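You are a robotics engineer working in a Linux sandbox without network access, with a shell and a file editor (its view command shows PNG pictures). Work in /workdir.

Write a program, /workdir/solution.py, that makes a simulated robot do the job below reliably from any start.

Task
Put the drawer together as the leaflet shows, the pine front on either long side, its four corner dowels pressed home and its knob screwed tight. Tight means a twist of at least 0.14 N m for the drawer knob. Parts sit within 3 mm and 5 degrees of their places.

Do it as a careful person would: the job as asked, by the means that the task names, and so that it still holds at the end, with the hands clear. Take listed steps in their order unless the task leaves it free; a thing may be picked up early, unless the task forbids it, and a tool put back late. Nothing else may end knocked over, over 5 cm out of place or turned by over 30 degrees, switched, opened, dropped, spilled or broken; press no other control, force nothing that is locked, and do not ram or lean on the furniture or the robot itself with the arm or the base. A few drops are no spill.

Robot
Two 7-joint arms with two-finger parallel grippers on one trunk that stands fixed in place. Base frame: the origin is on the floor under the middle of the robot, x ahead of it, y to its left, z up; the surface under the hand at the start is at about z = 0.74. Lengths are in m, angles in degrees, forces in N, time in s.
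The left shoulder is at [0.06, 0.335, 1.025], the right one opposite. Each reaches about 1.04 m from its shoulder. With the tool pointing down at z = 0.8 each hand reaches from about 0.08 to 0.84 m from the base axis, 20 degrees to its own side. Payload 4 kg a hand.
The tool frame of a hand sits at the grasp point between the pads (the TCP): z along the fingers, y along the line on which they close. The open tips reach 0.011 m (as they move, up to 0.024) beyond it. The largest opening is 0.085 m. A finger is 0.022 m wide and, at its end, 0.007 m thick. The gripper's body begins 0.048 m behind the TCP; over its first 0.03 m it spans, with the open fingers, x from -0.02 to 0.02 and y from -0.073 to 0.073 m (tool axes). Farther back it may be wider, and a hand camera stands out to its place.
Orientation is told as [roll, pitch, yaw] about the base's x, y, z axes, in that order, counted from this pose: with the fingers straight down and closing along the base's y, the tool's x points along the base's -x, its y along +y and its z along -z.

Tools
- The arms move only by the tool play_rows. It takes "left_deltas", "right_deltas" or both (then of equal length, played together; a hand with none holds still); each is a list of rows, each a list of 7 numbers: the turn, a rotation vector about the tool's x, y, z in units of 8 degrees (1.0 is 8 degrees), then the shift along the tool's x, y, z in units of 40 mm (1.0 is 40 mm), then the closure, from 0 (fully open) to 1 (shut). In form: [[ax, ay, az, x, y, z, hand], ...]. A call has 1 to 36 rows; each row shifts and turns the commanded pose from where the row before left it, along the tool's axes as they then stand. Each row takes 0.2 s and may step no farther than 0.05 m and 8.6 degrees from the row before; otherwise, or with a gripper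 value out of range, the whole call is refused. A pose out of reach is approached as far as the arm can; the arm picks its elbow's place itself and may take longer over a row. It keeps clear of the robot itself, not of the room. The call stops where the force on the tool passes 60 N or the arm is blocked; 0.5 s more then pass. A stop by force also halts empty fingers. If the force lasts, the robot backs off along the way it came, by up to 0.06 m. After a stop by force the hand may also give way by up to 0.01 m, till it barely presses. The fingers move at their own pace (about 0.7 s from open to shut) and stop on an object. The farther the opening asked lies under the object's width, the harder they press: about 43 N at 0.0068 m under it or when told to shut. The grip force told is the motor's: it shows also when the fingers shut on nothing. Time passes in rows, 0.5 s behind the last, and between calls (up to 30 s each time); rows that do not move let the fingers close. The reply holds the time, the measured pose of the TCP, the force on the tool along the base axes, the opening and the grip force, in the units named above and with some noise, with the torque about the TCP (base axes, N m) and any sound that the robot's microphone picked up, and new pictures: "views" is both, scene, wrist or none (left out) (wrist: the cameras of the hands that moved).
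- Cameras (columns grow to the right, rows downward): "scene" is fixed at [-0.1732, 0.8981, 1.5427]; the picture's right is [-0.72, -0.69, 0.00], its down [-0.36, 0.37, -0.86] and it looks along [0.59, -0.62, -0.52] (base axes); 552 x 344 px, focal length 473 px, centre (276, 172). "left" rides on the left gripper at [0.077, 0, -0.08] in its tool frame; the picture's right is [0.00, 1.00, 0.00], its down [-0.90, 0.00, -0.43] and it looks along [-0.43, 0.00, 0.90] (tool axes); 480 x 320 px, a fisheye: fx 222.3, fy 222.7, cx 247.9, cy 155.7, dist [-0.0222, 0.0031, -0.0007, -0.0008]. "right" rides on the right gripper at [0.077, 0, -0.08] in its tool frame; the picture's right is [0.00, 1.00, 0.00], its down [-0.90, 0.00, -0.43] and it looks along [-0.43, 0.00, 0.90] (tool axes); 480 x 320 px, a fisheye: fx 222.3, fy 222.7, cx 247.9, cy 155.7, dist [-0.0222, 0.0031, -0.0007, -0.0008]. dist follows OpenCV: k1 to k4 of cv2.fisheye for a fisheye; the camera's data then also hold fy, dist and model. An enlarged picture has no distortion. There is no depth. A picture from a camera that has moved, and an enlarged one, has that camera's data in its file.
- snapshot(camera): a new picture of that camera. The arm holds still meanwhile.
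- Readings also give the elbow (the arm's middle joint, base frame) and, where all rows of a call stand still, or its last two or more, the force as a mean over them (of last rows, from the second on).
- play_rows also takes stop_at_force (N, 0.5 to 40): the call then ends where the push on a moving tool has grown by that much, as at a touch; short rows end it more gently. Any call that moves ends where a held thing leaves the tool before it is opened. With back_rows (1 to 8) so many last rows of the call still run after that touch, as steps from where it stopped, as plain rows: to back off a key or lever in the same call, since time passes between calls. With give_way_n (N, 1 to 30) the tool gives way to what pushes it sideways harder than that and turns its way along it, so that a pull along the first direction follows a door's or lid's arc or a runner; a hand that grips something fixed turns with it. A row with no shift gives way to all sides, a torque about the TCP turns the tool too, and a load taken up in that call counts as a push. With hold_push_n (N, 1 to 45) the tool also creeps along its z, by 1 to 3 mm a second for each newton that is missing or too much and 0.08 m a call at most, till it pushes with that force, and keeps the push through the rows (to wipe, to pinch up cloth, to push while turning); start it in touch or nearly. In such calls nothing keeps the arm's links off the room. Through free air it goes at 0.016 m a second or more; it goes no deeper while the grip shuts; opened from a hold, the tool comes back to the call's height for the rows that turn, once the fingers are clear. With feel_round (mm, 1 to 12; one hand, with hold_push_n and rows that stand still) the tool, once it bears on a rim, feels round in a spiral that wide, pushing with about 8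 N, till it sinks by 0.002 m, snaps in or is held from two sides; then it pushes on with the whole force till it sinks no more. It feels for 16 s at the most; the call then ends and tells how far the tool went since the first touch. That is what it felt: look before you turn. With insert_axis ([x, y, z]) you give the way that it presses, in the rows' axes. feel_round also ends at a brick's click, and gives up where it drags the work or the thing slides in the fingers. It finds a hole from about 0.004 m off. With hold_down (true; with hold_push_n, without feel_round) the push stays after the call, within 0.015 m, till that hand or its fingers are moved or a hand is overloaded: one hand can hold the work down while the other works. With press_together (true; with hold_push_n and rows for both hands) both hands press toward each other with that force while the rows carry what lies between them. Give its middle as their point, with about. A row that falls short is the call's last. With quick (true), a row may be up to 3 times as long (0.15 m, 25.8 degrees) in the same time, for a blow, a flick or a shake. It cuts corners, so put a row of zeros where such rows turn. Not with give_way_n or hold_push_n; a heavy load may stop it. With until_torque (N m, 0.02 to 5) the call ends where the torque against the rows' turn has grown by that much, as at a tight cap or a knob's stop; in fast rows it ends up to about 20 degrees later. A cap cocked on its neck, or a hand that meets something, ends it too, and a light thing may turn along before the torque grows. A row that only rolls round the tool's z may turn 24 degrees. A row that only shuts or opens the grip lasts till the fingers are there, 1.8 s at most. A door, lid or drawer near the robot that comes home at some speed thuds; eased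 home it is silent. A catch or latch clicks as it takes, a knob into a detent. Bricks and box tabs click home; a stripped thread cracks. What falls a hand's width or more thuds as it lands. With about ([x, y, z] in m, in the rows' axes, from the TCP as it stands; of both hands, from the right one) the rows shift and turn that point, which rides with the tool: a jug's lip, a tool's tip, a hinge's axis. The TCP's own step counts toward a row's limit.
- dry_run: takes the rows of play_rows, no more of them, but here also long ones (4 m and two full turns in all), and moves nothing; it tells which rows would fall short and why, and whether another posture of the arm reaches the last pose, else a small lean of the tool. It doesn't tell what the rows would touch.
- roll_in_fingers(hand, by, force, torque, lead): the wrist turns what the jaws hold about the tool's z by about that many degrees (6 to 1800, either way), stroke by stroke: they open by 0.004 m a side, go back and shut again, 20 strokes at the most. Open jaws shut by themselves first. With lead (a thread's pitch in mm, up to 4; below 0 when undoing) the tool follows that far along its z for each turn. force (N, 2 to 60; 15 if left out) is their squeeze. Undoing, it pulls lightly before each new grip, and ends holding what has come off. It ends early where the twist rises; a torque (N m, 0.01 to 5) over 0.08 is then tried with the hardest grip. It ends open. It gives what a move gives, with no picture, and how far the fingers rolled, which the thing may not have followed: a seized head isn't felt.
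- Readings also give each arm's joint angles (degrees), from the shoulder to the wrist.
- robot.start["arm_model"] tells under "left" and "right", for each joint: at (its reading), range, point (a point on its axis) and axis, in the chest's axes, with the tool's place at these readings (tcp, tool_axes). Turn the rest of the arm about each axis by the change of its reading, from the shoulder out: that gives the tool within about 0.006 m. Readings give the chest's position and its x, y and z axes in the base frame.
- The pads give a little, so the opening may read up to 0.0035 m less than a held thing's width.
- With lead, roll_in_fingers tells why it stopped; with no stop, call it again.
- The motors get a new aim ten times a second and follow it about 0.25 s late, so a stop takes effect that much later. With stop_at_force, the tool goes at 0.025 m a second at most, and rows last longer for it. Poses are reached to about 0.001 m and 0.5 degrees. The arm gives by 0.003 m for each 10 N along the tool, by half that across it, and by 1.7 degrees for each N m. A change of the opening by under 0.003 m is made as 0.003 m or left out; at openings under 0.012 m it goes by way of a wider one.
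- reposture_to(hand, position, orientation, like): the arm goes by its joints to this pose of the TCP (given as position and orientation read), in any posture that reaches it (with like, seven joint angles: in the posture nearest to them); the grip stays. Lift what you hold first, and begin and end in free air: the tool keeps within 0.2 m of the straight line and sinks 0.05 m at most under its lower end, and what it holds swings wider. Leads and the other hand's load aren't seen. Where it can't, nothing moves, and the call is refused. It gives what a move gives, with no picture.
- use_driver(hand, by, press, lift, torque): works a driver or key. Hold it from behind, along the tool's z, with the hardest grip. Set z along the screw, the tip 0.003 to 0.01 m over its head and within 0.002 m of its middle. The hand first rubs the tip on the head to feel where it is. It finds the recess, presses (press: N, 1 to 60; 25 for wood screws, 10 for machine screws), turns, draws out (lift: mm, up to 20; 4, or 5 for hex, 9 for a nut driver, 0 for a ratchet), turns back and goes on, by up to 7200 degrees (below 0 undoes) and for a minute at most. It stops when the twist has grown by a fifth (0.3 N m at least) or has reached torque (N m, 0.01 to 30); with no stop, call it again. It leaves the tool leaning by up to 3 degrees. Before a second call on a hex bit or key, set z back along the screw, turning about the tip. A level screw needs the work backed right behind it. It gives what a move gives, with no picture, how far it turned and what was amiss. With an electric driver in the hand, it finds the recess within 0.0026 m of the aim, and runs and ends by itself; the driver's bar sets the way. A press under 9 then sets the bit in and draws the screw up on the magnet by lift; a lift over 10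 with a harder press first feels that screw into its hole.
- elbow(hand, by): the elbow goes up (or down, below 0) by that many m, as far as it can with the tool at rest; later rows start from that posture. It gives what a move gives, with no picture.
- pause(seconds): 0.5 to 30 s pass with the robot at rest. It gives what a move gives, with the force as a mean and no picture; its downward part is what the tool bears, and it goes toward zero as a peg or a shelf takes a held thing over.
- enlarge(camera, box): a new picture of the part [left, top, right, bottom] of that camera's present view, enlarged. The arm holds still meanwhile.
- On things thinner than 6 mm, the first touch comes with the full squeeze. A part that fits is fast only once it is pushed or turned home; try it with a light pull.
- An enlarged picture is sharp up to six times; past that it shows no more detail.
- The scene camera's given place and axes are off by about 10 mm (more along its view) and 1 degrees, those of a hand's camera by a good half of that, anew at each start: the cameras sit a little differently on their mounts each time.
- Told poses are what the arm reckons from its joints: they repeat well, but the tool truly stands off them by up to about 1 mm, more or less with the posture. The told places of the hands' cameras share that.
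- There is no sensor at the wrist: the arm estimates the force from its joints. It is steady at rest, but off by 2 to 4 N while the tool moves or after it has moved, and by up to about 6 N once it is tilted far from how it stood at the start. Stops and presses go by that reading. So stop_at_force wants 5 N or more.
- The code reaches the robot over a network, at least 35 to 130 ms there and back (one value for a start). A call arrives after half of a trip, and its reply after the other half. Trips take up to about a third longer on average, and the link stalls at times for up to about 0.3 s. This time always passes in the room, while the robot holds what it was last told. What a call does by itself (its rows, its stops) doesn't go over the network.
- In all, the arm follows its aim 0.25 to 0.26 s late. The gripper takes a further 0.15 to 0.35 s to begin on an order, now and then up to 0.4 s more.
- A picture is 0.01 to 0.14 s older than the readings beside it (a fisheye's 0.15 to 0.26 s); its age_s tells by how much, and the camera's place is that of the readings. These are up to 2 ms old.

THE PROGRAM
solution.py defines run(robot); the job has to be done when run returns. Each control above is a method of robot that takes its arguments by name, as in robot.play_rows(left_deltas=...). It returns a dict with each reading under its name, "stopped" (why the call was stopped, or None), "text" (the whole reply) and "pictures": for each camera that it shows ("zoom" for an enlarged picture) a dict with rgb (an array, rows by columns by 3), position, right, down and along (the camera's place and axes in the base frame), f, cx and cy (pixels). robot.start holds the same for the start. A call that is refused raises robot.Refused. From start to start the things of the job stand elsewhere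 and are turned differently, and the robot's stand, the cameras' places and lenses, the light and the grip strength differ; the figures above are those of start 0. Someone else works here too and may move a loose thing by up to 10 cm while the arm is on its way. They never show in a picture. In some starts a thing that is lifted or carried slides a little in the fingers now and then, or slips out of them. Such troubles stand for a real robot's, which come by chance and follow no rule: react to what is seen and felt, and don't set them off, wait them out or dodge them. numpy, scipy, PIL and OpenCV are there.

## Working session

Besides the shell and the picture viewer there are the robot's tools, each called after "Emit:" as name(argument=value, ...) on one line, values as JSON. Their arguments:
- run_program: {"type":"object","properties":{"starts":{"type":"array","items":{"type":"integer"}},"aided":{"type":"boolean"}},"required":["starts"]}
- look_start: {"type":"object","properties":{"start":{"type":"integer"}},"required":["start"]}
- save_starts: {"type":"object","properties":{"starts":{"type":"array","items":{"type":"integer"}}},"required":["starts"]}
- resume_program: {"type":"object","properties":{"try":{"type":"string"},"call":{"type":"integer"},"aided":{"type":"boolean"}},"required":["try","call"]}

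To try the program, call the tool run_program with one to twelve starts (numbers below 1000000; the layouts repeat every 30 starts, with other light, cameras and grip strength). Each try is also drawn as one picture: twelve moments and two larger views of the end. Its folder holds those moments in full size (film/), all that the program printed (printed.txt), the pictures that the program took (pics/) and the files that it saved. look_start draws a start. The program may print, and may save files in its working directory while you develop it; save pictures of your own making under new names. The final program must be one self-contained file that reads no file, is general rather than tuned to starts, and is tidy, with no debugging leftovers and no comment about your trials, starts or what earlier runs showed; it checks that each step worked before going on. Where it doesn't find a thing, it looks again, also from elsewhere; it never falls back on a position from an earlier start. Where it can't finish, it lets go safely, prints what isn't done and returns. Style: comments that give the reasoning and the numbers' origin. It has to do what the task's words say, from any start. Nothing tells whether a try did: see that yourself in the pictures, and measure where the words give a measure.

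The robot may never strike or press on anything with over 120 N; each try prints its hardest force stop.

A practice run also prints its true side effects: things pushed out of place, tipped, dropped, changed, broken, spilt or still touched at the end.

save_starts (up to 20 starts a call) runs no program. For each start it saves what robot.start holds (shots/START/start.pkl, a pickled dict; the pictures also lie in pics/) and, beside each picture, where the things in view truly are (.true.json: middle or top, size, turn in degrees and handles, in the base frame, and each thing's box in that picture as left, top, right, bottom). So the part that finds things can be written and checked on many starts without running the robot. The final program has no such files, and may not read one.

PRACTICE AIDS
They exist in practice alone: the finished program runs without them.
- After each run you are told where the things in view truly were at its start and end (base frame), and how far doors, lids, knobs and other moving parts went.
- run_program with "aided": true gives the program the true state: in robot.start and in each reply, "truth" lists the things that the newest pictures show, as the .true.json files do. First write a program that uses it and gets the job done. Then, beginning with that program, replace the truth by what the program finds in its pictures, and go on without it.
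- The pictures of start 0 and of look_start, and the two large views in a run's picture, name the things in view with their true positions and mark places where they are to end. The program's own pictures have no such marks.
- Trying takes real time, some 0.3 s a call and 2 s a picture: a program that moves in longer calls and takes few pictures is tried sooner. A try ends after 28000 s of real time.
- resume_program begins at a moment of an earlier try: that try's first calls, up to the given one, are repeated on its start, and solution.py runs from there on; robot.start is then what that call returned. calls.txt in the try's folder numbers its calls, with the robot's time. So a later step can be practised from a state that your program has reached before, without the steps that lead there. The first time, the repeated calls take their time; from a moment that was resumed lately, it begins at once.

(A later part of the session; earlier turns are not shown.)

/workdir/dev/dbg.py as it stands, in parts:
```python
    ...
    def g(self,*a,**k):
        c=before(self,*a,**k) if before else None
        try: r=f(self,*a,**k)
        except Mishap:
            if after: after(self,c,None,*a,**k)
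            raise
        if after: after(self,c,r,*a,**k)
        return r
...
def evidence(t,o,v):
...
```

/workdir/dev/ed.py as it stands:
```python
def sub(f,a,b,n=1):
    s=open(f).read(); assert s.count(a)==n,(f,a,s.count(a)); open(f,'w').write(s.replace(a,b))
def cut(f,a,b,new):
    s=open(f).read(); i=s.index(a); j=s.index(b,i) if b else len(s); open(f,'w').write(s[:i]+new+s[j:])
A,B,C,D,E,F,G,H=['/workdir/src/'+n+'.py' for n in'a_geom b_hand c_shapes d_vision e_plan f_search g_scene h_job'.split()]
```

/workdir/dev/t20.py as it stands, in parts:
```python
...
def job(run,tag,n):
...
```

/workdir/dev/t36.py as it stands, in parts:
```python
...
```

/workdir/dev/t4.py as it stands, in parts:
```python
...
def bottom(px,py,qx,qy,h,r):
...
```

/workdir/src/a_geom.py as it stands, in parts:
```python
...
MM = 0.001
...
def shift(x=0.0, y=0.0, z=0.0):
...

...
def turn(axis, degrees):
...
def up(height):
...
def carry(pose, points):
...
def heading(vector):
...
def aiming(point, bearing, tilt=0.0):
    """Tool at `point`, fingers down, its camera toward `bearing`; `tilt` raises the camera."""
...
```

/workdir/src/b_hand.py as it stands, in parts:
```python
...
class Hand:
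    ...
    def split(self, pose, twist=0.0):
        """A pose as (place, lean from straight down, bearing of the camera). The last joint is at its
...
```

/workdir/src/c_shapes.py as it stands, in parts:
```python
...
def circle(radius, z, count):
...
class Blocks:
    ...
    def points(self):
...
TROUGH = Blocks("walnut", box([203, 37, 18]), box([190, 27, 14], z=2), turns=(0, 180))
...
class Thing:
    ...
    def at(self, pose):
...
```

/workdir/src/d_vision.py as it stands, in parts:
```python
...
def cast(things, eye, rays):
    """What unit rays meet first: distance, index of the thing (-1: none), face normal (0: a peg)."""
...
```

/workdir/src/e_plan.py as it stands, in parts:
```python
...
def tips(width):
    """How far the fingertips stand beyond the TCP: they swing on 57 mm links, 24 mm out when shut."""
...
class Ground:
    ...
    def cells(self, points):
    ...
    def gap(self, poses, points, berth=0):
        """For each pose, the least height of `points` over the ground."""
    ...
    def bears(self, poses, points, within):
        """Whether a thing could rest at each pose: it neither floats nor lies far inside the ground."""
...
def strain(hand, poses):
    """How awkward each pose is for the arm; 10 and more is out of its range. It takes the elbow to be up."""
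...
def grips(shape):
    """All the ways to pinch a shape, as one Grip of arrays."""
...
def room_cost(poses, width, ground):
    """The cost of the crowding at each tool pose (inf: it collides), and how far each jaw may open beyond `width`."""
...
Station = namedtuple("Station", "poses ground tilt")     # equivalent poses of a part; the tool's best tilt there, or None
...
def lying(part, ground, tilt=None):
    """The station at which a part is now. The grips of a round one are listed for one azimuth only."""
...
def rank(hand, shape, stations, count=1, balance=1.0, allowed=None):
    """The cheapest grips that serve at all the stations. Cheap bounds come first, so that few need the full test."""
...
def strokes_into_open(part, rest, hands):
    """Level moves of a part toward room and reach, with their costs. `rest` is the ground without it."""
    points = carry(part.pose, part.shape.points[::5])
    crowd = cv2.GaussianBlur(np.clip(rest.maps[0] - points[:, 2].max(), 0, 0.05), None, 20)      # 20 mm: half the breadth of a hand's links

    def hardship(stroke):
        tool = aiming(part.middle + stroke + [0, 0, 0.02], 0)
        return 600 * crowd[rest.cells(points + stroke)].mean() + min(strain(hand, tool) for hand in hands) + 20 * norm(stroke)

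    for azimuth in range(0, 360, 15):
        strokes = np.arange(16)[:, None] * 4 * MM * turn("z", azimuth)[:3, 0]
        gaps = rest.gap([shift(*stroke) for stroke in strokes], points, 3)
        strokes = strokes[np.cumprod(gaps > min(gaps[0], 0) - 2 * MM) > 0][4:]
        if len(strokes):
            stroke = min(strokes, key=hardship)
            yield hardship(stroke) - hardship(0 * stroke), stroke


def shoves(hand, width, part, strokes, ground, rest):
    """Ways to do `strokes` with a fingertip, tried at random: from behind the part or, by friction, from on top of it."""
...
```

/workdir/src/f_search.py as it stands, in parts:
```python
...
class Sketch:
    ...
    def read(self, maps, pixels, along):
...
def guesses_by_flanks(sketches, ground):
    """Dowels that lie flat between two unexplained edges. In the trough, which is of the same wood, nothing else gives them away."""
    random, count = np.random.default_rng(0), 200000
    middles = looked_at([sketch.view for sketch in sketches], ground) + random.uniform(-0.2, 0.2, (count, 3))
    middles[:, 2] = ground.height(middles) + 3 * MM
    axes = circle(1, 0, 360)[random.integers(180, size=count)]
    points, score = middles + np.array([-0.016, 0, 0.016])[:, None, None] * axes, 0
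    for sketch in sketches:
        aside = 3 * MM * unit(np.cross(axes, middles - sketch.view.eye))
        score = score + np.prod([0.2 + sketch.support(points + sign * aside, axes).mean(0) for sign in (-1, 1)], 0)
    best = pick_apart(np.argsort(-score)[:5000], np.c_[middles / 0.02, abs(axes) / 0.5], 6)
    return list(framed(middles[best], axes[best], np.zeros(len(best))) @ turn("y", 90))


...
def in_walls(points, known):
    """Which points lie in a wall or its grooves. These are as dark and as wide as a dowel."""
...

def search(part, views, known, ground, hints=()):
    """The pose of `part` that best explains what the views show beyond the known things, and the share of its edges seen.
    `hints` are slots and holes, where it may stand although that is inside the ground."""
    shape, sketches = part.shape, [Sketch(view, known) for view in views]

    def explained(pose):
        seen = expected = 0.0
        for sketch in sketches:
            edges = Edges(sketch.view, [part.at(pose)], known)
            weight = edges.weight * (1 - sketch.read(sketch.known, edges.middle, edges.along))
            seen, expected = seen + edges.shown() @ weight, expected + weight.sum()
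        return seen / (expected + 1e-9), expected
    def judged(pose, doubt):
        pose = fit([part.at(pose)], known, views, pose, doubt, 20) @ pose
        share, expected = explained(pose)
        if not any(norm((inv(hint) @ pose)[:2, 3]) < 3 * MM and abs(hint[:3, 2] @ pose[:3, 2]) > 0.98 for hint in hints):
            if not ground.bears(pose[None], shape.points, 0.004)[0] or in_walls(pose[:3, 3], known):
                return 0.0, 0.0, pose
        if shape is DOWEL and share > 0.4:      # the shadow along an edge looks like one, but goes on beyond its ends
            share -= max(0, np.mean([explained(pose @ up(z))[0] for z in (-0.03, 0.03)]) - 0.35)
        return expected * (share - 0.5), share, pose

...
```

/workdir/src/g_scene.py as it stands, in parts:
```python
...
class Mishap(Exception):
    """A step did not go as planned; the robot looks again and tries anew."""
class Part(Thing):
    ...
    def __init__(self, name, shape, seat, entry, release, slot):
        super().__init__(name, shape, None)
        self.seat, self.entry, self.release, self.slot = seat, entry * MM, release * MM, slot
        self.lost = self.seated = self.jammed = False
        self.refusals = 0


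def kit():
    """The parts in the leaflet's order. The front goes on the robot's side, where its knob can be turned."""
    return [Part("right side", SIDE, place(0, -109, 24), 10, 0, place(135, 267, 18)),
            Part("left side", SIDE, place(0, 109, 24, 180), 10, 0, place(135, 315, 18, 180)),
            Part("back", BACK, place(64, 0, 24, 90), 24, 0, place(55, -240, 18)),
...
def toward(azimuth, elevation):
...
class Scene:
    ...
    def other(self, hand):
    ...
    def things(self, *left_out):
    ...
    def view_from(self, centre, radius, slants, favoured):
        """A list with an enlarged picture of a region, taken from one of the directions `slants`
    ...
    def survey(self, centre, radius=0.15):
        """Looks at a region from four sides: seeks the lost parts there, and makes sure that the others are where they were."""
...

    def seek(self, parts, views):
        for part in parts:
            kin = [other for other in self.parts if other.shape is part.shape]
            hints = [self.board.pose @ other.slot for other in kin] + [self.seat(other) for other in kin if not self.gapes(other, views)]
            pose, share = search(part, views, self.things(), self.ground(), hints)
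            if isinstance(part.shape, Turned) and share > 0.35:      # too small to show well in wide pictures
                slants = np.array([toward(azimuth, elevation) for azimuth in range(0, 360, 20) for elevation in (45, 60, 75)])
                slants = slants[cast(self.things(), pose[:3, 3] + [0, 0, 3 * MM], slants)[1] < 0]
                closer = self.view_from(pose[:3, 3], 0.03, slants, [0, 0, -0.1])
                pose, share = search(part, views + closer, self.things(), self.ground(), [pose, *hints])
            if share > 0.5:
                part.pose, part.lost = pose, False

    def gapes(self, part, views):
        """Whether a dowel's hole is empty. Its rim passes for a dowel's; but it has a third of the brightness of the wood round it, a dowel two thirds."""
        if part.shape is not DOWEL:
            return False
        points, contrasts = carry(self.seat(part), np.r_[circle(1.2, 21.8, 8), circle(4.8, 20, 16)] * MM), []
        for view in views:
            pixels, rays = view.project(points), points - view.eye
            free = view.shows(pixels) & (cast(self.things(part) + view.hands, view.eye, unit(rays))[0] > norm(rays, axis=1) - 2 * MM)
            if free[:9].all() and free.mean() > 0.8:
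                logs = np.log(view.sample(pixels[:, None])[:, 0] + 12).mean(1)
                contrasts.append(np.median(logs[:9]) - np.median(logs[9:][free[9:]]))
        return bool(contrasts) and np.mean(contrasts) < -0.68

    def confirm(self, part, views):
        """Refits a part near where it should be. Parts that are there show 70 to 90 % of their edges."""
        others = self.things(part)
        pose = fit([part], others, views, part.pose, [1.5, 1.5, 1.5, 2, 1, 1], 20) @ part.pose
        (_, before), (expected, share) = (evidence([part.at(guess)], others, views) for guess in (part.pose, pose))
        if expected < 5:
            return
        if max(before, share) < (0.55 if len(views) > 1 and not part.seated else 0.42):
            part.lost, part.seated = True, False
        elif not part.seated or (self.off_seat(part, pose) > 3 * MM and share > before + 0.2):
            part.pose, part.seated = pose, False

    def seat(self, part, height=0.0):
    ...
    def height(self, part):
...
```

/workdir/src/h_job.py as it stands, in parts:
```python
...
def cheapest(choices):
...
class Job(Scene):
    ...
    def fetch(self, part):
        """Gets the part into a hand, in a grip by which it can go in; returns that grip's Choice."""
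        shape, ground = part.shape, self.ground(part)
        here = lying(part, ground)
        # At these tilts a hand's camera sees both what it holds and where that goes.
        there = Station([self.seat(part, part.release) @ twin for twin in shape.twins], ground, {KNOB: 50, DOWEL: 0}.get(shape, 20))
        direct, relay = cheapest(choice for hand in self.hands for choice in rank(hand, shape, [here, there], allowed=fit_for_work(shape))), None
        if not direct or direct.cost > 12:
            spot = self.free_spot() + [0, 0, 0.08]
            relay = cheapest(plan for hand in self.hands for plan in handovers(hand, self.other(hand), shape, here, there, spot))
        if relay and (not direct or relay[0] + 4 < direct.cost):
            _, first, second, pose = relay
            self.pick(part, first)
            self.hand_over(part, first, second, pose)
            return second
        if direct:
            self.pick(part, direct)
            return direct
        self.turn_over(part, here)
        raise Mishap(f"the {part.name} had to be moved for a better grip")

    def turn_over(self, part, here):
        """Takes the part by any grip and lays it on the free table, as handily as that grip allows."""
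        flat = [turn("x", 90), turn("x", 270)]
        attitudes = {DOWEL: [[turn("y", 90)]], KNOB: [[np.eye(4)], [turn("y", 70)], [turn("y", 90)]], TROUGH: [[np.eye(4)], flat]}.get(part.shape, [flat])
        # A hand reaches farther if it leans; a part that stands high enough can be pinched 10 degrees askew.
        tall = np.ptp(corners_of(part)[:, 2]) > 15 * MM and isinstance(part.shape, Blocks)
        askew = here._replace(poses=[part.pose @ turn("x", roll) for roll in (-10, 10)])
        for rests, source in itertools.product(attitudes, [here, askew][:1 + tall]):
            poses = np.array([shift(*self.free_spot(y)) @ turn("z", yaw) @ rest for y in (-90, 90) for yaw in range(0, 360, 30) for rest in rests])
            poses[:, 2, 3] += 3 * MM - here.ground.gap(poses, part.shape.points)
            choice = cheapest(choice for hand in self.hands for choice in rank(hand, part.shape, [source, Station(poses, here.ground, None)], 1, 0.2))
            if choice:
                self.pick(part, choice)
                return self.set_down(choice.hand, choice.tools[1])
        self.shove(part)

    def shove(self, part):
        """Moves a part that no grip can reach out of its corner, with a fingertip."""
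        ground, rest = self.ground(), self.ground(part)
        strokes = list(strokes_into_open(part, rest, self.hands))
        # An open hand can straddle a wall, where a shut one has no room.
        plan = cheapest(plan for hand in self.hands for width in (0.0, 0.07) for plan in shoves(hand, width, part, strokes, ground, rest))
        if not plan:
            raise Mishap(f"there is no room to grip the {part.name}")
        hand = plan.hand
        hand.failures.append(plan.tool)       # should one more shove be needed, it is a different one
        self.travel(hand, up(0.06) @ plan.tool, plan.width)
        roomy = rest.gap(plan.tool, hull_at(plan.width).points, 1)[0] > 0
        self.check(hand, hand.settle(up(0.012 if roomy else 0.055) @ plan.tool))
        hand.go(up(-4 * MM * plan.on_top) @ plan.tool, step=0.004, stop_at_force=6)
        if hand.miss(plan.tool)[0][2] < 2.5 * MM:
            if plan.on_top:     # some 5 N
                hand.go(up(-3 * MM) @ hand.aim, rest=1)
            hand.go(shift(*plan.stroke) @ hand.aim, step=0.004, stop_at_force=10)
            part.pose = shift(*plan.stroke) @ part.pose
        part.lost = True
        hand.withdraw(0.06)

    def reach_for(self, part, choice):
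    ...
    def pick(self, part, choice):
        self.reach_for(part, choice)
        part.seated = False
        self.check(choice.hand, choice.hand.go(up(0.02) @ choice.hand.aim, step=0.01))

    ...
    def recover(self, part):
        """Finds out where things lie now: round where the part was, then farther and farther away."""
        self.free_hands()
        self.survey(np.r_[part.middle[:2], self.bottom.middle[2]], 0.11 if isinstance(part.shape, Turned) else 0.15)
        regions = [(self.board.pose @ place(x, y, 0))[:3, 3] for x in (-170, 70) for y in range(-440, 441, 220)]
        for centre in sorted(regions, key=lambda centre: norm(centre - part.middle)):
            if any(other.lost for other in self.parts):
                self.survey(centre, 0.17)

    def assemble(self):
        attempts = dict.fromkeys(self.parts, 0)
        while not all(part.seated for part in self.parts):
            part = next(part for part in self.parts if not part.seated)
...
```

```bash
cd /workdir && cp -r src src_bak_043 && cat > /tmp/e1.py <<'EOF'
exec(open('/workdir/dev/ed.py').read())
sub(F,'''    middles[:, 2] = ground.height(middles) + 3 * MM
    axes = circle(1, 0, 360)[random.integers(180, size=count)]
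''','''    middles[:, 2] = ground.height(middles) + 3 * MM
    middles = middles[abs(middles[:, 2] - ground.table - 0.02) < 0.004]       # on the board, or on the trough's floor
    axes = circle(1, 0, 360)[random.integers(180, size=len(middles))]
''')
sub(F,'''def search(part, views, known, ground, hints=()):
    """The pose of `part` that best explains what the views show beyond the known things, and the share of its edges seen.
    `hints` are slots and holes, where it may stand although that is inside the ground."""
''','''def stands_in(pose, hints):
    return any(norm((inv(hint) @ pose)[:2, 3]) < 3 * MM and abs(hint[:3, 2] @ pose[:3, 2]) > 0.98 for hint in hints)


def search(part, views, known, ground, hints):
    """The pose of `part` that best explains what the views show beyond the known things, and the share of its edges seen.
    `hints` are slots and holes, where it may stand although that is inside the ground."""
''')
sub(F,'''        if not any(norm((inv(hint) @ pose)[:2, 3]) < 3 * MM and abs(hint[:3, 2] @ pose[:3, 2]) > 0.98 for hint in hints):
            if not ground.bears(pose[None], shape.points, 0.004)[0] or in_walls(pose[:3, 3], known):
                return 0.0, 0.0, pose
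''','''        if not stands_in(pose, hints):
            if not ground.bears(pose[None], shape.points, 0.004)[0] or in_walls(pose[:3, 3], known):
                return 0.0, 0.0, pose
        if part.misses(pose) > 2 and isinstance(shape, Turned):     # what can be neither taken nor shoved is a trick of the light
            return 0.0, 0.0, pose
''')
sub(G,'''        self.refusals = 0

''','''        self.refusals = 0
        self.fumbles = []       # places at which it was reached for in vain

    def misses(self, pose):
        return sum(norm(place - pose[:3, 3]) < 0.01 for place in self.fumbles)

''')
cut(G,'    def seek(self, parts, views):','    def gapes(','''    def haunts(self, part, views=()):
        """The slots and seats of all parts of this shape, less those that the views show to be empty."""
        kin = [other for other in self.parts if other.shape is part.shape]
        return [self.board.pose @ other.slot for other in kin] + [self.seat(other) for other in kin if not self.gapes(other, views)]

    def seek(self, parts, views):
        for part in parts:
            hints = self.haunts(part, views)
            pose, share = search(part, views, self.things(), self.ground(), hints)
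            if isinstance(part.shape, Turned) and share > 0.35:
                pose, share = self.seek_closely(part, pose, views, hints)
            if share > 0.5:
                part.pose, part.lost = pose, False

    def seek_closely(self, part, pose, views, hints):
        """A dowel or the knob is too small to show well in wide pictures; a find counts once a close one bears it out."""
        for _ in range(3):
            slants = np.array([toward(azimuth, elevation) for azimuth in range(0, 360, 20) for elevation in (45, 60, 75)])
            slants = slants[cast(self.things(), pose[:3, 3] + [0, 0, 3 * MM], slants)[1] < 0]
            closer, aimed = self.view_from(pose[:3, 3], 0.03, slants, [0, 0, -0.1]), pose[:3, 3]
            views = views + closer
            pose, share = search(part, views, self.things(), self.ground(), [pose, *hints])
            if share < 0.35 or not closer:
                return pose, share
            if norm(pose[:3, 3] - aimed) < 0.015:
                return pose, share * (evidence([part.at(pose)], self.things(), closer)[1] > 0.45)
        return pose, 0.0

''')
sub(G,'''        if max(before, share) < (0.55 if len(views) > 1 and not part.seated else 0.42):
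''','''        if max(before, share) < (0.55 if len(views) > 1 and not part.seated else 0.42):
''')
sub(H,'''        shape, ground = part.shape, self.ground(part)
        here = lying(part, ground)
''','''        if part.misses(part.pose) == 2 and not stands_in(part.pose, self.haunts(part)):
            part.fumbles.append(part.middle)
            self.shove(part)
            raise Mishap(f"the {part.name} had to be shoved to where it can be taken")
        shape, ground = part.shape, self.ground(part)
        here = lying(part, ground)
''')
sub(H,'''            choice = cheapest(choice for hand in self.hands for choice in rank(hand, part.shape, [source, Station(poses, here.ground, None)], 1, 0.2))
''','''            stations, allowed = [source, Station(poses, here.ground, None)], grips(part.shape).firm > 6 * MM * (source is askew)
            choice = cheapest(choice for hand in self.hands for choice in rank(hand, part.shape, stations, 1, 0.2, allowed))
''')
sub(H,'''        # A hand reaches farther if it leans; a part that stands high enough can be pinched 10 degrees askew.
''','''        # A hand reaches farther if it leans; a part that stands high enough for a deep grip can be pinched 10 degrees askew.
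''')
sub(H,'''        self.reach_for(part, choice)
        part.seated = False
''','''        part.fumbles.append(part.middle)
        self.reach_for(part, choice)
        part.seated, part.fumbles = False, []
''')
sub(H,'''                self.survey(centre, 0.17)

''','''                self.survey(centre, 0.17)
        if part.lost:
            part.fumbles = []

''')
EOF
python3 /tmp/e1.py && sed -n 1,40p dev/show.py | cut -c1-220
```

```text
# python3 dev/show.py RUN d001[:name] ...  overlays of the stored state on the stored views
exec(open('/workdir/dev/lib.py').read())
def load(run,tag):
    f=glob.glob(f'/workdir/runs/{run}/{tag}*.pkl')[0]; d=loadv(f); W=world(np.eye(4))
    for t,(n,p,l,s) in zip(W,d['state']): t.pose=p; t.lost=l; t.seated=s
    return d['views'],W
if __name__=='__main__' and 'show' in sys.argv[0]:
    ims=[]; sc=float(sys.argv[2])
    for a in sys.argv[3:]:
        tag,_,nm=a.partition(':'); V,W=load(sys.argv[1],tag); W=[t for t in W if not t.lost]
        T=[t for t in W if nm in t.name]; O=[t for t in W if t not in T]
        ims+=[draw(v,T,O,sc,.85) if T else cv2.resize(v.picture['rgb'][:,:,::-1],None,fx=sc,fy=sc) for v in V]
    grid(ims,int(1650/480/sc))
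```

```bash
cd /workdir && cat > /tmp/e2.py <<'EOF'
exec(open('/workdir/dev/ed.py').read())
sub(H,'''            part.fumbles.append(part.middle)
            self.shove(part)
''','''            self.shove(part)
''')
sub(H,'''        ground, rest = self.ground(), self.ground(part)
        strokes =''','''        ground, rest = self.ground(), self.ground(part)
        part.fumbles.append(part.middle)
        strokes =''')
EOF
python3 /tmp/e2.py; cat dev/lib.py | cut -c1-200 | head -40; (python3 dev/t46.py 0 16 > /tmp/a1.txt 2>&1 &  python3 dev/t46.py 16 31 > /tmp/a2.txt 2>&1; wait); cut -c1-110 /tmp/a1.txt /tmp/a2.txt
```

```text
import glob,pickle,time,json,sys
for f in sorted(glob.glob('/workdir/src/*.py')): exec(compile(open(f).read(),f,'exec'))
np.set_printoptions(precision=2,suppress=True,linewidth=200)
def draw(view,things,others,scale=1.5,gamma=.7):
    im=cv2.resize((255*(view.image[:,:,::-1]/255)**gamma).astype(np.uint8),None,fx=scale,fy=scale,interpolation=cv2.INTER_CUBIC)
    e=Edges(view,things,others); z=np.zeros(len(e.weight))
    if len(z):
        a=agreement(z,*e.measure(z+3),z+1)[0]
        for m,t,k,w in zip(e.middle,e.along,a,e.weight):
            p,q=[tuple(int(x) for x in ((m+s*t)*scale-.5)*16) for s in(-.3,.3)]
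            cv2.line(im,p,q,(0,255,0) if k>.5 else (255,128,0) if w<.3 else (0,0,255),1,cv2.LINE_AA,4)
    return im
def grid(ims,cols,out='/workdir/pics/m1.png'):
    H=max(i.shape[0] for i in ims);W=max(i.shape[1] for i in ims)
    ims=[cv2.copyMakeBorder(i,0,H-i.shape[0],0,W-i.shape[1],0) for i in ims]
    while len(ims)%cols: ims.append(np.zeros_like(ims[0]))
    cv2.imwrite(out,np.vstack([np.hstack(ims[i:i+cols]) for i in range(0,len(ims),cols)]))
def dp(a,b):
    return np.r_[(a[:3,3]-b[:3,3])*1e3,spin_of(a@inv(b))]
def unflat(d):
    v=View.__new__(View); v.picture=d['picture']; v.camera=d['camera']; v.tool=d['tool']; v.name=d['name']; v.truth=d['truth']
    v.image=v.picture['rgb'].astype(np.float32); v.hands=[Thing('h',hull_at(w),p) for p,w in d['hands']]; return v
def loadv(f):
    d=pickle.load(open(f,'rb')); d['views']=[unflat(v) for v in d['views']]; return d
def world(D,truth=()):
    P=kit()
    for p in P:
        p.pose=D@p.slot
        for t in truth:
            if p.name in('trough','knob','back') and p.name in t['name']: p.pose=shift(*t['centre'])@turn('z',t['yaw'])
    return [Thing('board',BOARD,D),Thing('racks',RACKS,D),Thing('bottom',BOTTOM,D)]+P
16 d017 guess 0 1.6 found [25. 43.  3.] err 1.4 0.95 [0.38, 0.97, 0.35] 3.6
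16 d020 guess 2 0.9 found [ -77. -129.   -5.] err 3.2 0.61 [0.5, 0.65, 0.28] 3.5
16 d021 guess 0 1.6 found [ -77. -130.   -4.] err 3.5 0.65 [0.5, 0.66, 0.23] 3.4
16 d025 guess 2 3.1 found [103.  -2.  -6.] err 2.4 0.68 [0.25, 0.68, 0.25] 3.8
16 d026 guess 0 2.2 found [100.  -1.  -6.] err 3.5 0.64 [0.24, 0.64, 0.24] 3.9
16 d027 guess 0 1.6 found [-191.   92.  -22.] err 1.5 0.84 [0.3, 0.84, 0.31] 3.3
16 d030 guess 0 1.0 found [ 34. -88.   3.] err 0.4 0.81 [0.63, 0.92, 0.38] 4.4
16 d032 guess 1 1.4 found [109. 128.  -6.] err 1.6 0.69 [0.32, 0.69, 0.18] 3.8
16 d035 guess 1 1.3 found [-148.   66.  -20.] err 1.5 0.89 [0.4, 0.9, 0.32] 3.4
25 d024 guess 0 2.2 found [128. 120.  -5.] err 1.5 0.54 [0.24, 0.54, 0.23] 3.4
62 d020 guess 5 105.1 found [111.  -6.  -6.] err 5.3 0.65 [0.39, 0.69, 0.4] 3.3
62 d021 guess 7 160.7 found [110.  -4.  -1.] err 1.2 0.59 [0.49, 0.64, 0.33] 3.5
62 d024 guess 11 186.2 found [150. 212.  16.] err 220.0 0.0 [0.0, 0.0, 0.0] 3.1
62 d027 guess 5 187.6 found [150. 212.  16.] err 220.0 0.0 [0.0, 0.0, 0.0] 3.0
62 d031 guess 4 162.6 found [119.  38.  -3.] err 41.9 0.62 [0.54, 0.72, 0.41] 3.4
62 d034 guess 6 161.5 found [120.  23.  -4.] err 28.1 0.62 [0.34, 0.73, 0.57] 3.5
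62 d036 guess 10 158.6 found [120. -38.  -4.] err 35.3 0.63 [0.32, 0.7, 0.58] 3.6
62 d041 guess 12 187.1 found [150. 174.  16.] err 182.9 0.0 [0.0, 0.0, 0.0] 3.3
62 d050 guess 9 186.8 found [100. 174.  17.] err 179.0 0.0 [0.0, 0.62, 0.0] 3.4
62 d052 guess 13 196.0 found [150. 175.  16.] err 183.3 0.53 [0.0, 0.53, 0.07] 3.2
62 d062 guess 13 238.5 found [150. 212.  16.] err 220.0 0.0 [0.0, 0.0, 0.23] 3.6
62 d088 guess 11 114.0 found [110.  -3.  -1.] err 1.4 0.68 [0.39, 0.7, 0.34] 3.7
66 d020 guess 3 1.2 found [91. 30. -5.] err 1.0 0.63 [0.17, 0.63, 0.41] 4.2
66 d022 guess 2 18.4 found [151. 212.  16.] err 188.6 0.0 [0.0, 0.0, 0.26] 3.6
66 d023 guess 2 1.7 found [86. 35. -6.] err 1.4 0.66 [0.43, 0.66, 0.28] 3.5
66 d025 guess 2 18.2 found [82. 39. -5.] err 2.3 0.57 [0.36, 0.57, 0.23] 3.4
66 d026 guess 1 0.8 found [84. 42. -6.] err 1.7 0.66 [0.52, 0.66, 0.15] 3.3
66 d028 guess 13 1.9 found [93. 49. -5.] err 6.4 0.58 [0.34, 0.58, 0.12] 3.3
66 d030 guess 12 19.4 found [97. 65. -5.] err 6.8 0.54 [0.11, 0.66, 0.85] 3.3
66 d031 guess 0 2.9 found [90. 59. -3.] err 3.8 0.62 [0.24, 0.62, 0.31] 3.5
66 d038 guess 0 1.4 found [113. 189.  12.] err 0.8 0.85 [0.38, 0.89, 0.42] 3.5
```

```bash
cd /workdir && cat > dev/t50.py <<'EOF'
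exec(open('/workdir/dev/t20.py').read().split("if 't20'")[0])
J=job('043_start62','d147',2); B=J.bottom.middle
for p in J.parts[10:]: print(p.name,p.seated,p.lost,((p.middle-B)*1e3).round(),p.pose[:3,0].round(2),p.pose[:3,2].round(2))
p=J.parts[12]; g,r=J.ground(),J.ground(p)
S=list(strokes_into_open(p,r,J.hands)); print([(round(float(a),1),(s*1e3).round()[:2].tolist()) for a,s in S])
for h in J.hands:
  for w in (0,.07): print(h.name,w,[round(float(s.cost),1) for s in shoves(h,w,p,S,g,r)])
m=g.maps[0]; c=g.cells(B); im=m[c[0]-200:c[0]+250,c[1]-100:c[1]+350]; im=((im-g.table)/.08*255).clip(0,255).astype(np.uint8)
cv2.imwrite('pics/m1.png',cv2.resize(cv2.applyColorMap(im[::-1,::-1],cv2.COLORMAP_JET),None,fx=1.5,fy=1.5))
EOF
python3 dev/t50.py
```

```text
short divider 1 True False [ -0. -76.  22.] [ 1. -0. -0.] [0. 0. 1.]
short divider 2 True False [ -0. -26.  22.] [ 1. -0. -0.] [0. 0. 1.]
short divider 3 False False [ 12. 154.  -5.] [ 0.99 -0.15 -0.01] [-0.15 -0.99 -0.01]
short divider 4 False False [-30. 315.  16.] [ 1.  0. -0.] [ 0. -0.  1.]
trough False False [109.  29.  -0.] [ 0.01 -1.   -0.  ] [ 0.01 -0.    1.  ]
knob False False [-64. 172.   3.] [ 0.31  0.18 -0.93] [0.81 0.46 0.36]
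[]
left 0 []
left 0.07 []
right 0 []
right 0.07 []
```

View /workdir/pics/m1.png

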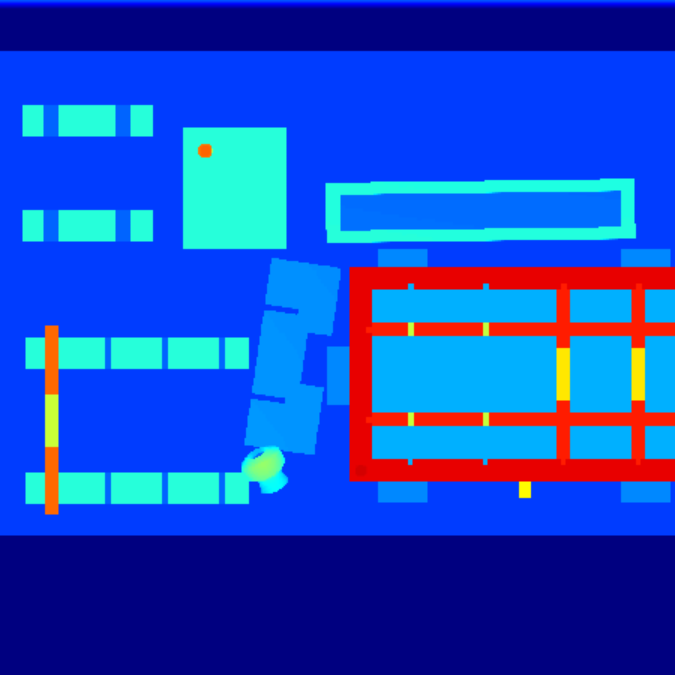

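```bash
cd /workdir && cat > /tmp/e3.py <<'EOF'
exec(open('/workdir/dev/ed.py').read())
sub(H,'''        strokes = list(strokes_into_open(part, rest, self.hands))
''','''        knob = self.parts[-1]       # it is light, and may be pushed along if it bars the way
        strokes = list(strokes_into_open(part, rest, self.hands))
        strokes += [(cost + 3, stroke) for cost, stroke in strokes_into_open(part, self.ground(part, knob), self.hands)]
''')
EOF
python3 /tmp/e3.py; cat > dev/t51.py <<'EOF'
# planner coverage: flat parts at random places
exec(open('/workdir/dev/t20.py').read().split("if 't20'")[0])
class Done(Exception): pass
def setup(run,tag,n,k):
    J=job(run,tag,n); D=J.board.pose
    for i,p in enumerate(J.parts):
        p.lost=False; p.seated=i<k
        if i<k: p.pose=J.seat(p)
        elif p.name not in('trough',): p.pose=D@p.slot
    def pick(p,c): raise Done(f'grip{c.cost:.0f}')
    J.pick=pick
    def travel(h,goal,*a,**k): raise Done('shove')
    J.travel=travel
    return J
_ch=cheapest; LAST={}
def cheapest(c):
    r=_ch(c)
    if isinstance(r,Shove): LAST['s']=r
    return r
def solve_(J,p):
    out=[]
    for h in J.hands: h.failures=[]
    for _ in range(5):
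        p.fumbles=[]
        try: J.fetch(p)
        except Done as d:
            if str(d)!='shove': return out+[str(d)]
            s=LAST['s']; out.append(f"{'top' if s.on_top else 'side'}{(s.stroke[:2]*1e3).round().astype(int).tolist()}"); p.pose=shift(*s.stroke*.9)@p.pose
            g=J.ground(p); p.pose=up(-max(0,g.gap(p.pose,p.shape.points,3)[0]))@p.pose
        except Mishap as m: return out+['NO ROOM']
    return out+['GAVE UP']
if 't51' in sys.argv[0]:
  k=int(sys.argv[1]); J=setup('043_start62','d147',2,k); p=J.parts[k]; B=J.bottom.middle; g=J.ground(p); rng=np.random.default_rng(int(sys.argv[2])); n=0
  while n<int(sys.argv[3]):
    att=turn('x',rng.choice([90,270])) if p.shape is not TROUGH else turn('x',rng.choice([0,0,90,180]))
    pos=np.array([rng.uniform(-130,180),rng.uniform(*[(100,260),(-260,-100),(-260,260)][int(sys.argv[4])]),0])*MM
    P=shift(*B+pos)@turn('z',rng.uniform(0,360))@att; P=up(-g.gap(P,p.shape.points)[0])@P
    low=carry(P,p.shape.points)[:,2].min()-B[2]
    if not -.0095<low<-.0085 or g.height(P[:3,3])<B[2]-.01: continue
    n+=1; p.pose=P; t=time.time(); r=solve_(J,p); print(((P[:3,3]-B)*1e3).round(),round(heading(P[:3,0])),*r,round(time.time()-t))
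EOF
(timeout 560 python3 dev/t51.py 12 0 14 0 > /tmp/a1.txt 2>&1 & timeout 560 python3 dev/t51.py 14 0 14 2 > /tmp/a2.txt 2>&1; wait); cut -c1-130 /tmp/a1.txt; echo; cut -c1-130 /tmp/a2.txt
```

```text
[-20. 246.  -6.] -89 side[-5, -19] side[-5, 19] side[0, -20] side[5, 19] side[-17, -10] GAVE UP 64
[ 55. 234.  -6.] -92 side[0, -20] side[-5, -19] grip3 20
[ 60. 248.  -6.] 87 side[-5, -19] side[0, -20] grip6 19
[ 60. 231.  -6.] 90 side[-5, -19] side[-5, 19] side[-5, -19] grip4 34
[  8. 177.  -6.] -2 grip2 1
[ 52. 249.  -6.] -87 side[-5, -19] side[0, -20] side[14, 14] side[0, -20] grip7 35
[-31. 230.  -6.] 90 side[5, -19] side[10, -17] grip2 30
[180. 130.  -6.] -113 grip15 1
[-30. 223.  -6.] 94 side[0, -20] side[0, 20] side[5, -19] grip9 39
[-27. 224.  -6.] -94 side[0, 20] side[-17, -10] side[10, 17] side[0, -20] side[0, 20] GAVE UP 57
[-20. 215.  -6.] 91 grip3 1
[-32. 242.  -6.] 82 side[0, -20] side[19, -5] side[-14, -14] side[0, 20] side[0, -20] GAVE UP 58
[-23. 205.  -6.] -86 grip3 1
[ 55. 221.  -6.] -96 side[0, -20] grip2 11

[162. -70.  10.] 38 grip1 1
[164. -21.   0.] -87 grip9 0
[125. -10.   0.] 84 grip10 1
[129. -61.  10.] 117 grip9 1
[  60. -222.    0.] 89 grip1 1
[ 163. -175.   10.] -53 grip2 1
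[145.  68.  10.] 128 grip2 0
[ -71. -225.    0.] -82 grip1 1
[160. -31.  10.] -82 grip4 0
[148. -21.   0.] -88 grip14 1
[176. -44.  10.] 66 grip1 0
[ 112. -119.    0.] -156 grip3 0
[ -95. -176.    0.] 127 grip1 1
[144.  26.  10.] -106 grip2 1
```

```bash
cd /workdir && cat > /tmp/e4.py <<'EOF'
exec(open('/workdir/dev/ed.py').read())
cut(E,'    def hardship(stroke):','    for azimuth in range(0, 360, 15):\n        strokes','''    # A sample of the grips from above that the part would allow if it lay alone.
    tools = (np.array(lying(part, rest).poses)[:, None] @ grips(part.shape).pose).reshape(-1, 4, 4)
    widths = np.resize(grips(part.shape).width, len(tools))
    lowest = tools[:, 2, 3] + tools[:, 2, 2] * tips(widths) - 0.011 * abs(tools[:, 2, 0])
    usable = np.flatnonzero((tools[:, 2, 2] < -0.85) & (abs(tools[:, 2, 1]) < 0.3) & (lowest > points[:, 2].min() + 0.3 * MM))
    usable = usable[::len(usable) // 60 + 1]

    def hardship(stroke):
        tool = aiming(part.middle + stroke + [0, 0, 0.02], 0)
        crowding = [cost for width in np.unique(widths[usable]) for cost in room_cost(shift(*stroke) @ tools[usable[widths[usable] == width]], width, rest)[0]]
        return (600 * crowd[rest.cells(points + stroke)].mean() + min(strain(hand, tool) for hand in hands) + 20 * norm(stroke)
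                + np.minimum(sorted([*crowding, 8])[:4], 8).mean())

''')
sub(E,'''        strokes = np.arange(16)[:, None] * 4 * MM''','''        strokes = np.arange(21)[:, None] * 4 * MM''')
sub(E,'''0) - 2 * MM) > 0][4:]''','''0) - 2 * MM) > 0][4::2]''')
EOF
python3 /tmp/e4.py; (timeout 560 python3 dev/t51.py 12 0 14 0 > /tmp/a1.txt 2>&1 & timeout 560 python3 dev/t36.py > /tmp/a2.txt 2>&1; wait); cut -c1-130 /tmp/a1.txt; echo; cut -c1-170 /tmp/a2.txt
```

```text
[-20. 246.  -6.] -89 side[0, -60] grip4 14
[ 55. 234.  -6.] -92 side[-11, -43] grip1 12
[ 60. 248.  -6.] 87 side[0, 52] grip2 11
[ 60. 231.  -6.] 90 side[0, 68] grip2 14
[  8. 177.  -6.] -2 grip2 1
[ 52. 249.  -6.] -87 side[0, -52] side[-5, -19] grip3 18
[-31. 230.  -6.] 90 side[19, -5] grip2 18
[180. 130.  -6.] -113 grip15 1
[-30. 223.  -6.] 94 side[14, -14] grip1 15
[-27. 224.  -6.] -94 side[0, 20] side[-7, -27] side[0, 20] side[-5, -19] side[-27, 7] GAVE UP 64
[-20. 215.  -6.] 91 grip3 1
[-32. 242.  -6.] 82 side[0, -28] side[35, -9] grip1 24
[-23. 205.  -6.] -86 grip3 1
[ 55. 221.  -6.] -96 side[-10, -17] grip2 11

(-75, -129, -6) 97 grip None | (-7.9, 'right', 0, True, array([ -81., -152.,   -2.]), array([-12., -46.]), array([-0., -0., -1.])) then 7.5 9.8
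(33, -87, 3) 172 grip None | (0.7, 'right', 0, True, array([ 33., -78.,   8.]), array([-32.,   0.]), array([ 0.2, -0. , -1. ])) then None 5.3
(55, 20, 3) 90 grip None | (1.3, 'left', 0.07, True, array([88., -4.,  7.]), array([-19., -70.]), array([ 0.2, -0.1, -1. ])) then None 4.6
(-55, 0, 3) 90 grip None | (2.4, 'right', 0.07, True, array([-91., -11.,   9.]), array([ 14., -54.]), array([-0.2,  0.2, -1. ])) then None 3.3
(0, 100, 3) 0 grip None | (2.6, 'left', 0.07, True, array([ -9., 137.,   7.]), array([-15.,  -4.]), array([ 0. ,  0.2, -1. ])) then None 4.1
(55, 81, 3) 90 grip None | (-0.9, 'left', 0.07, True, array([90., 66.,  7.]), array([-21., -77.]), array([ 0.2, -0. , -1. ])) then None 3.5
(45, 70, 3) 60 grip None | (-10.2, 'left', 0, True, array([28., 58.,  7.]), array([-34., -34.]), array([-0., -0., -1.])) then 1.1 6.2
(75, 0, -6) 90 grip None | None then None 2.8
(-30, 220, -6) 0 grip None | None then None 3.2
(55, -180, -6) 0 grip None | None then None 2.6
(-108.5, 0, -21) 90 grip None | (1.2, 'right', 0, False, array([-121.,  -33.,  -23.]), array([ 0., 20.]), array([-0., -0., -1.])) then None 4.8
```

```bash
cd /workdir && sed -i "s#glob.glob('/workdir/src/\*.py')#glob.glob(__import__('os').environ.get('SRC','/workdir/src')+'/*.py')#" dev/lib.py && SRC=/workdir/src_bak_043 python3 dev/t36.py | cut -c1-170
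```

```text
(-75, -129, -6) 97 grip None | (-0.2, 'right', 0, True, array([ -81., -152.,   -2.]), array([ -9., -35.]), array([-0., -0., -1.])) then 8.5 8.4
(33, -87, 3) 172 grip None | (0.8, 'right', 0, True, array([ 37., -79.,   8.]), array([-36.,   0.]), array([ 0.2, -0. , -1. ])) then None 4.9
(55, 20, 3) 90 grip None | (1.4, 'left', 0.07, True, array([88., -4.,  7.]), array([-16., -58.]), array([ 0.2, -0.1, -1. ])) then None 4.1
(-55, 0, 3) 90 grip None | (2.4, 'right', 0.07, True, array([-91., -11.,   9.]), array([ 14., -54.]), array([-0.2,  0.2, -1. ])) then None 2.9
(0, 100, 3) 0 grip None | (2.6, 'left', 0.07, True, array([ -9., 137.,   7.]), array([-15.,  -4.]), array([ 0. ,  0.2, -1. ])) then None 2.9
(55, 81, 3) 90 grip None | (-0.4, 'left', 0.07, True, array([90., 66.,  7.]), array([-16., -58.]), array([ 0.2, -0. , -1. ])) then None 2.6
(45, 70, 3) 60 grip None | (-2.2, 'left', 0, True, array([28., 58.,  7.]), array([-37., -37.]), array([-0., -0., -1.])) then 0.9 5.2
(75, 0, -6) 90 grip None | None then None 2.0
(-30, 220, -6) 0 grip None | None then None 2.4
(55, -180, -6) 0 grip None | None then None 2.1
(-108.5, 0, -21) 90 grip None | (1.2, 'right', 0, False, array([-121.,  -33.,  -23.]), array([ 0., 20.]), array([-0., -0., -1.])) then None 3.8
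```

```bash
cd /workdir && cat mk.sh && ./mk.sh dev/dbg.py
```

```text
#!/bin/bash
cd /workdir; cat src/*.py "$@" > solution.py; python3 -c "exec(open('solution.py').read().replace(\"open('log.txt','w')\",'None'))"
```

Emit:
run_program(starts=[96,103,117,92], aided=false)

```text
start 96: the program ran to its end; ended at 3816 s after 1865 calls; force stops 1, the hardest at 80 N; side effects: none; picture: runs/044_start96/film.png
truly, at the start (base frame, m): drawer side middle [0.75, 0.325, 0.782], turned -90.0 degrees; drawer side middle [0.75, 0.277, 0.782], turned 90.0 degrees; drawer back middle [0.67, -0.23, 0.782], turned 0.0 degrees; pine drawer front middle [0.67, -0.3, 0.779], turned 0.0 degrees; long divider middle [0.67, -0.15, 0.78], turned 0.0 degrees; long divider middle [0.67, -0.188, 0.78], turned 0.0 degrees; short divider middle [0.585, 0.325, 0.78], turned -90.0 degrees; short divider middle [0.585, 0.287, 0.78], turned -90.0 degrees; short divider middle [0.585, 0.249, 0.78], turned -90.0 degrees; short divider middle [0.585, 0.211, 0.78], turned -90.0 degrees; pencil trough middle [0.796, 0.04, 0.764], turned 93.0 degrees; drawer knob middle [0.545, 0.17, 0.767], turned -90.0 degrees; drawer bottom middle [0.615, 0.01, 0.764], turned -90.0 degrees; drawer board middle [0.67, 0.01, 0.756], turned -90.0 degrees
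truly, at the end (base frame, m): drawer side middle [0.593, 0.126, 0.788], turned -92.0 degrees; drawer side middle [0.587, -0.092, 0.788], turned 89.0 degrees; drawer back middle [0.654, 0.015, 0.788], turned 88.0 degrees; pine drawer front middle [0.402, 0.095, 0.76], turned -149.0 degrees; long divider middle [0.62, 0.016, 0.786], turned 88.0 degrees; long divider middle [0.56, 0.017, 0.786], turned 88.0 degrees; short divider middle [0.592, 0.093, 0.786], turned -91.0 degrees; short divider middle [0.591, 0.043, 0.786], turned -91.0 degrees; short divider middle [0.589, -0.009, 0.786], turned 89.0 degrees; short divider middle [0.588, -0.059, 0.786], turned -91.0 degrees; pencil trough middle [0.59, 0.017, 0.801], turned 89.0 degrees; drawer knob middle [0.5, 0.016, 0.766], turned 12.0 degrees; walnut dowel middle [0.523, -0.09, 0.792], turned -172.0 degrees
Trying again: the dowel 1 is not in the fingers as it should be.
Trying again: the dowel 1 had to be moved for a better grip.
Trying again: the dowel 1 had to be moved for a better grip.
Trying again: the short divider 1 is not in its place.
Trying again: the short divider 2 does not go in.
Trying again: the short divider 3 is not in its place.
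Trying again: the short divider 4 does not go in.
Trying again: the short divider 4 does not go in.
Trying again: the knob does not go in.
Trying again: the knob does not go in.
Trying again: the knob does not go in.
Trying again: the knob does not go in.
Trying again: there is no room to turn the knob.
Trying again: the fingers met something.
Trying again: the knob has moved.
Trying again: the left hand was stopped: stopped in row 3 (left hand): the force on the tool passed its limit at 80 N (the readings are from after the stop); the commanded pose is now the measured one.
Trying again: the knob has moved.
Trying again: the knob has not been found.
Trying again: there is no room to turn the knob.
Not done: knob.

start 103: the program ran to its end; ended at 1402 s after 713 calls; force stops 0; side effects: none; picture: runs/044_start103/film.png
truly, at the start (base frame, m): drawer side middle [0.75, 0.425, 0.782], turned -90.0 degrees; drawer side middle [0.75, 0.377, 0.782], turned 90.0 degrees; drawer back middle [0.67, -0.13, 0.782], turned 0.0 degrees; pine drawer front middle [0.67, -0.2, 0.779], turned 0.0 degrees; long divider middle [0.67, -0.05, 0.78], turned 0.0 degrees; long divider middle [0.67, -0.088, 0.78], turned 0.0 degrees; short divider middle [0.585, 0.425, 0.78], turned -90.0 degrees; short divider middle [0.585, 0.387, 0.78], turned -90.0 degrees; short divider middle [0.585, 0.349, 0.78], turned -90.0 degrees; short divider middle [0.585, 0.311, 0.78], turned -90.0 degrees; pencil trough middle [0.805, 0.198, 0.764], turned -87.0 degrees; drawer knob middle [0.545, 0.27, 0.767], turned -90.0 degrees; drawer bottom middle [0.615, 0.11, 0.764], turned -90.0 degrees
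truly, at the end (base frame, m): drawer side middle [0.614, 0.218, 0.788], turned -89.0 degrees; drawer side middle [0.616, 0.0, 0.788], turned 91.0 degrees; drawer back middle [0.679, 0.11, 0.788], turned 90.0 degrees; pine drawer front middle [0.545, 0.109, 0.788], turned -90.0 degrees; long divider middle [0.645, 0.109, 0.786], turned -89.0 degrees; long divider middle [0.585, 0.109, 0.786], turned 91.0 degrees; short divider middle [0.614, 0.185, 0.786], turned -89.0 degrees; short divider middle [0.615, 0.135, 0.786], turned -89.0 degrees; short divider middle [0.615, 0.083, 0.786], turned -89.0 degrees; short divider middle [0.616, 0.033, 0.786], turned -89.0 degrees; pencil trough middle [0.615, 0.111, 0.801], turned 91.0 degrees; drawer knob middle [0.533, 0.109, 0.788], turned 85.0 degrees; walnut dowel middle [0.55, 0.218, 0.792], turned -40.0 degrees; walnut dowel middle [0.678, 0.219, 0.792], turned -54.0 degrees; walnut dowel middle [0.552, 0.0, 0.792], turned -145.0 degrees; walnut dowel middle [0.68, 0.001, 0.792], turned -146.0 degrees
Trying again: the left hand was stopped: stopped in row 2 (left hand): the held thing left the tool; the commanded pose is now the measured one.
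Trying again: the right hand was stopped: stopped in row 7 (right hand): the held thing left the tool; the commanded pose is now the measured one.
Trying again: the left hand was stopped: stopped in row 4 (left hand): the held thing left the tool; the commanded pose is now the measured one.
Trying again: the trough had to be moved for a better grip.
The drawer is assembled.

start 117: the program ran to its end; ended at 1431 s after 686 calls; force stops 0; side effects: none; picture: runs/044_start117/film.png
truly, at the start (base frame, m): drawer side middle [0.75, 0.325, 0.782], turned -90.0 degrees; drawer side middle [0.75, 0.277, 0.782], turned 90.0 degrees; drawer back middle [0.512, -0.001, 0.779], turned 95.0 degrees; pine drawer front middle [0.67, -0.3, 0.779], turned 0.0 degrees; long divider middle [0.67, -0.15, 0.78], turned 0.0 degrees; long divider middle [0.67, -0.188, 0.78], turned 0.0 degrees; short divider middle [0.585, 0.325, 0.78], turned -90.0 degrees; short divider middle [0.585, 0.287, 0.78], turned -90.0 degrees; short divider middle [0.585, 0.249, 0.78], turned -90.0 degrees; short divider middle [0.585, 0.211, 0.78], turned -90.0 degrees; pencil trough middle [0.765, 0.01, 0.764], turned -90.0 degrees; drawer knob middle [0.545, 0.17, 0.767], turned -90.0 degrees; walnut dowel middle [0.715, 0.222, 0.78], turned -90.0 degrees; walnut dowel middle [0.765, 0.222, 0.78], turned -90.0 degrees; walnut dowel middle [0.715, 0.184, 0.78], turned -90.0 degrees; walnut dowel middle [0.765, 0.184, 0.78], turned -90.0 degrees
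truly, at the end (base frame, m): drawer side middle [0.614, 0.118, 0.788], turned -90.0 degrees; drawer side middle [0.616, -0.1, 0.788], turned 90.0 degrees; drawer back middle [0.679, 0.01, 0.788], turned 90.0 degrees; pine drawer front middle [0.545, 0.009, 0.788], turned -90.0 degrees; long divider middle [0.645, 0.009, 0.786], turned 91.0 degrees; long divider middle [0.585, 0.009, 0.786], turned 90.0 degrees; short divider middle [0.614, 0.086, 0.786], turned -89.0 degrees; short divider middle [0.615, 0.036, 0.786], turned -89.0 degrees; short divider middle [0.615, -0.016, 0.786], turned -89.0 degrees; short divider middle [0.616, -0.066, 0.786], turned -89.0 degrees; pencil trough middle [0.615, 0.01, 0.801], turned -89.0 degrees; drawer knob middle [0.533, 0.009, 0.788], turned -90.0 degrees; walnut dowel middle [0.55, 0.118, 0.792], turned -130.0 degrees; walnut dowel middle [0.678, 0.119, 0.792], turned -123.0 degrees; walnut dowel middle [0.552, -0.1, 0.792], turned -132.0 degrees; walnut dowel middle [0.68, -0.099, 0.792], turned -101.0 degrees
Trying again: the back has not been found.
The drawer is assembled.

start 92: the program ran to its end; ended at 1374 s after 689 calls; force stops 0; side effects: none; picture: runs/044_start92/film.png
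truly, at the start (base frame, m): drawer side middle [0.75, 0.275, 0.782], turned -90.0 degrees; drawer side middle [0.75, 0.227, 0.782], turned 90.0 degrees; drawer back middle [0.67, -0.28, 0.782], turned 0.0 degrees; pine drawer front middle [0.67, -0.35, 0.779], turned 0.0 degrees; long divider middle [0.67, -0.2, 0.78], turned 0.0 degrees; long divider middle [0.67, -0.238, 0.78], turned 0.0 degrees; short divider middle [0.585, 0.275, 0.78], turned -90.0 degrees; short divider middle [0.585, 0.237, 0.78], turned -90.0 degrees; short divider middle [0.585, 0.199, 0.78], turned -90.0 degrees; short divider middle [0.585, 0.161, 0.78], turned -90.0 degrees; pencil trough middle [0.725, -0.011, 0.764], turned -89.0 degrees; drawer knob middle [0.545, 0.12, 0.767], turned -90.0 degrees; drawer bottom middle [0.615, -0.04, 0.764], turned -90.0 degrees; drawer board middle [0.67, -0.04, 0.756], turned -90.0 degrees
truly, at the end (base frame, m): drawer side middle [0.616, 0.069, 0.788], turned -90.0 degrees; drawer side middle [0.616, -0.149, 0.788], turned 90.0 degrees; drawer back middle [0.68, -0.04, 0.788], turned 90.0 degrees; pine drawer front middle [0.546, -0.04, 0.788], turned -90.0 degrees; long divider middle [0.646, -0.041, 0.786], turned 90.0 degrees; long divider middle [0.586, -0.041, 0.786], turned 90.0 degrees; short divider middle [0.616, 0.036, 0.786], turned -90.0 degrees; short divider middle [0.616, -0.014, 0.786], turned -90.0 degrees; short divider middle [0.616, -0.066, 0.786], turned -90.0 degrees; short divider middle [0.616, -0.116, 0.786], turned -90.0 degrees; pencil trough middle [0.616, -0.041, 0.801], turned -90.0 degrees; drawer knob middle [0.534, -0.04, 0.788], turned -90.0 degrees; walnut dowel middle [0.552, 0.069, 0.792], turned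 -127.0 degrees; walnut dowel middle [0.68, 0.069, 0.792], turned -110.0 degrees; walnut dowel middle [0.552, -0.149, 0.792], turned -111.0 degrees; walnut dowel middle [0.68, -0.149, 0.792], turned -146.0 degrees
Trying again: the left hand was stopped: stopped in row 4 (left hand): the held thing left the tool; the commanded pose is now the measured one.
Trying again: the left hand was stopped: stopped in row 4 (left hand): the held thing left the tool; the commanded pose is now the measured one.
Trying again: the right hand was stopped: stopped in row 5 (right hand): the held thing left the tool; the commanded pose is now the measured one.
The drawer is assembled.
```

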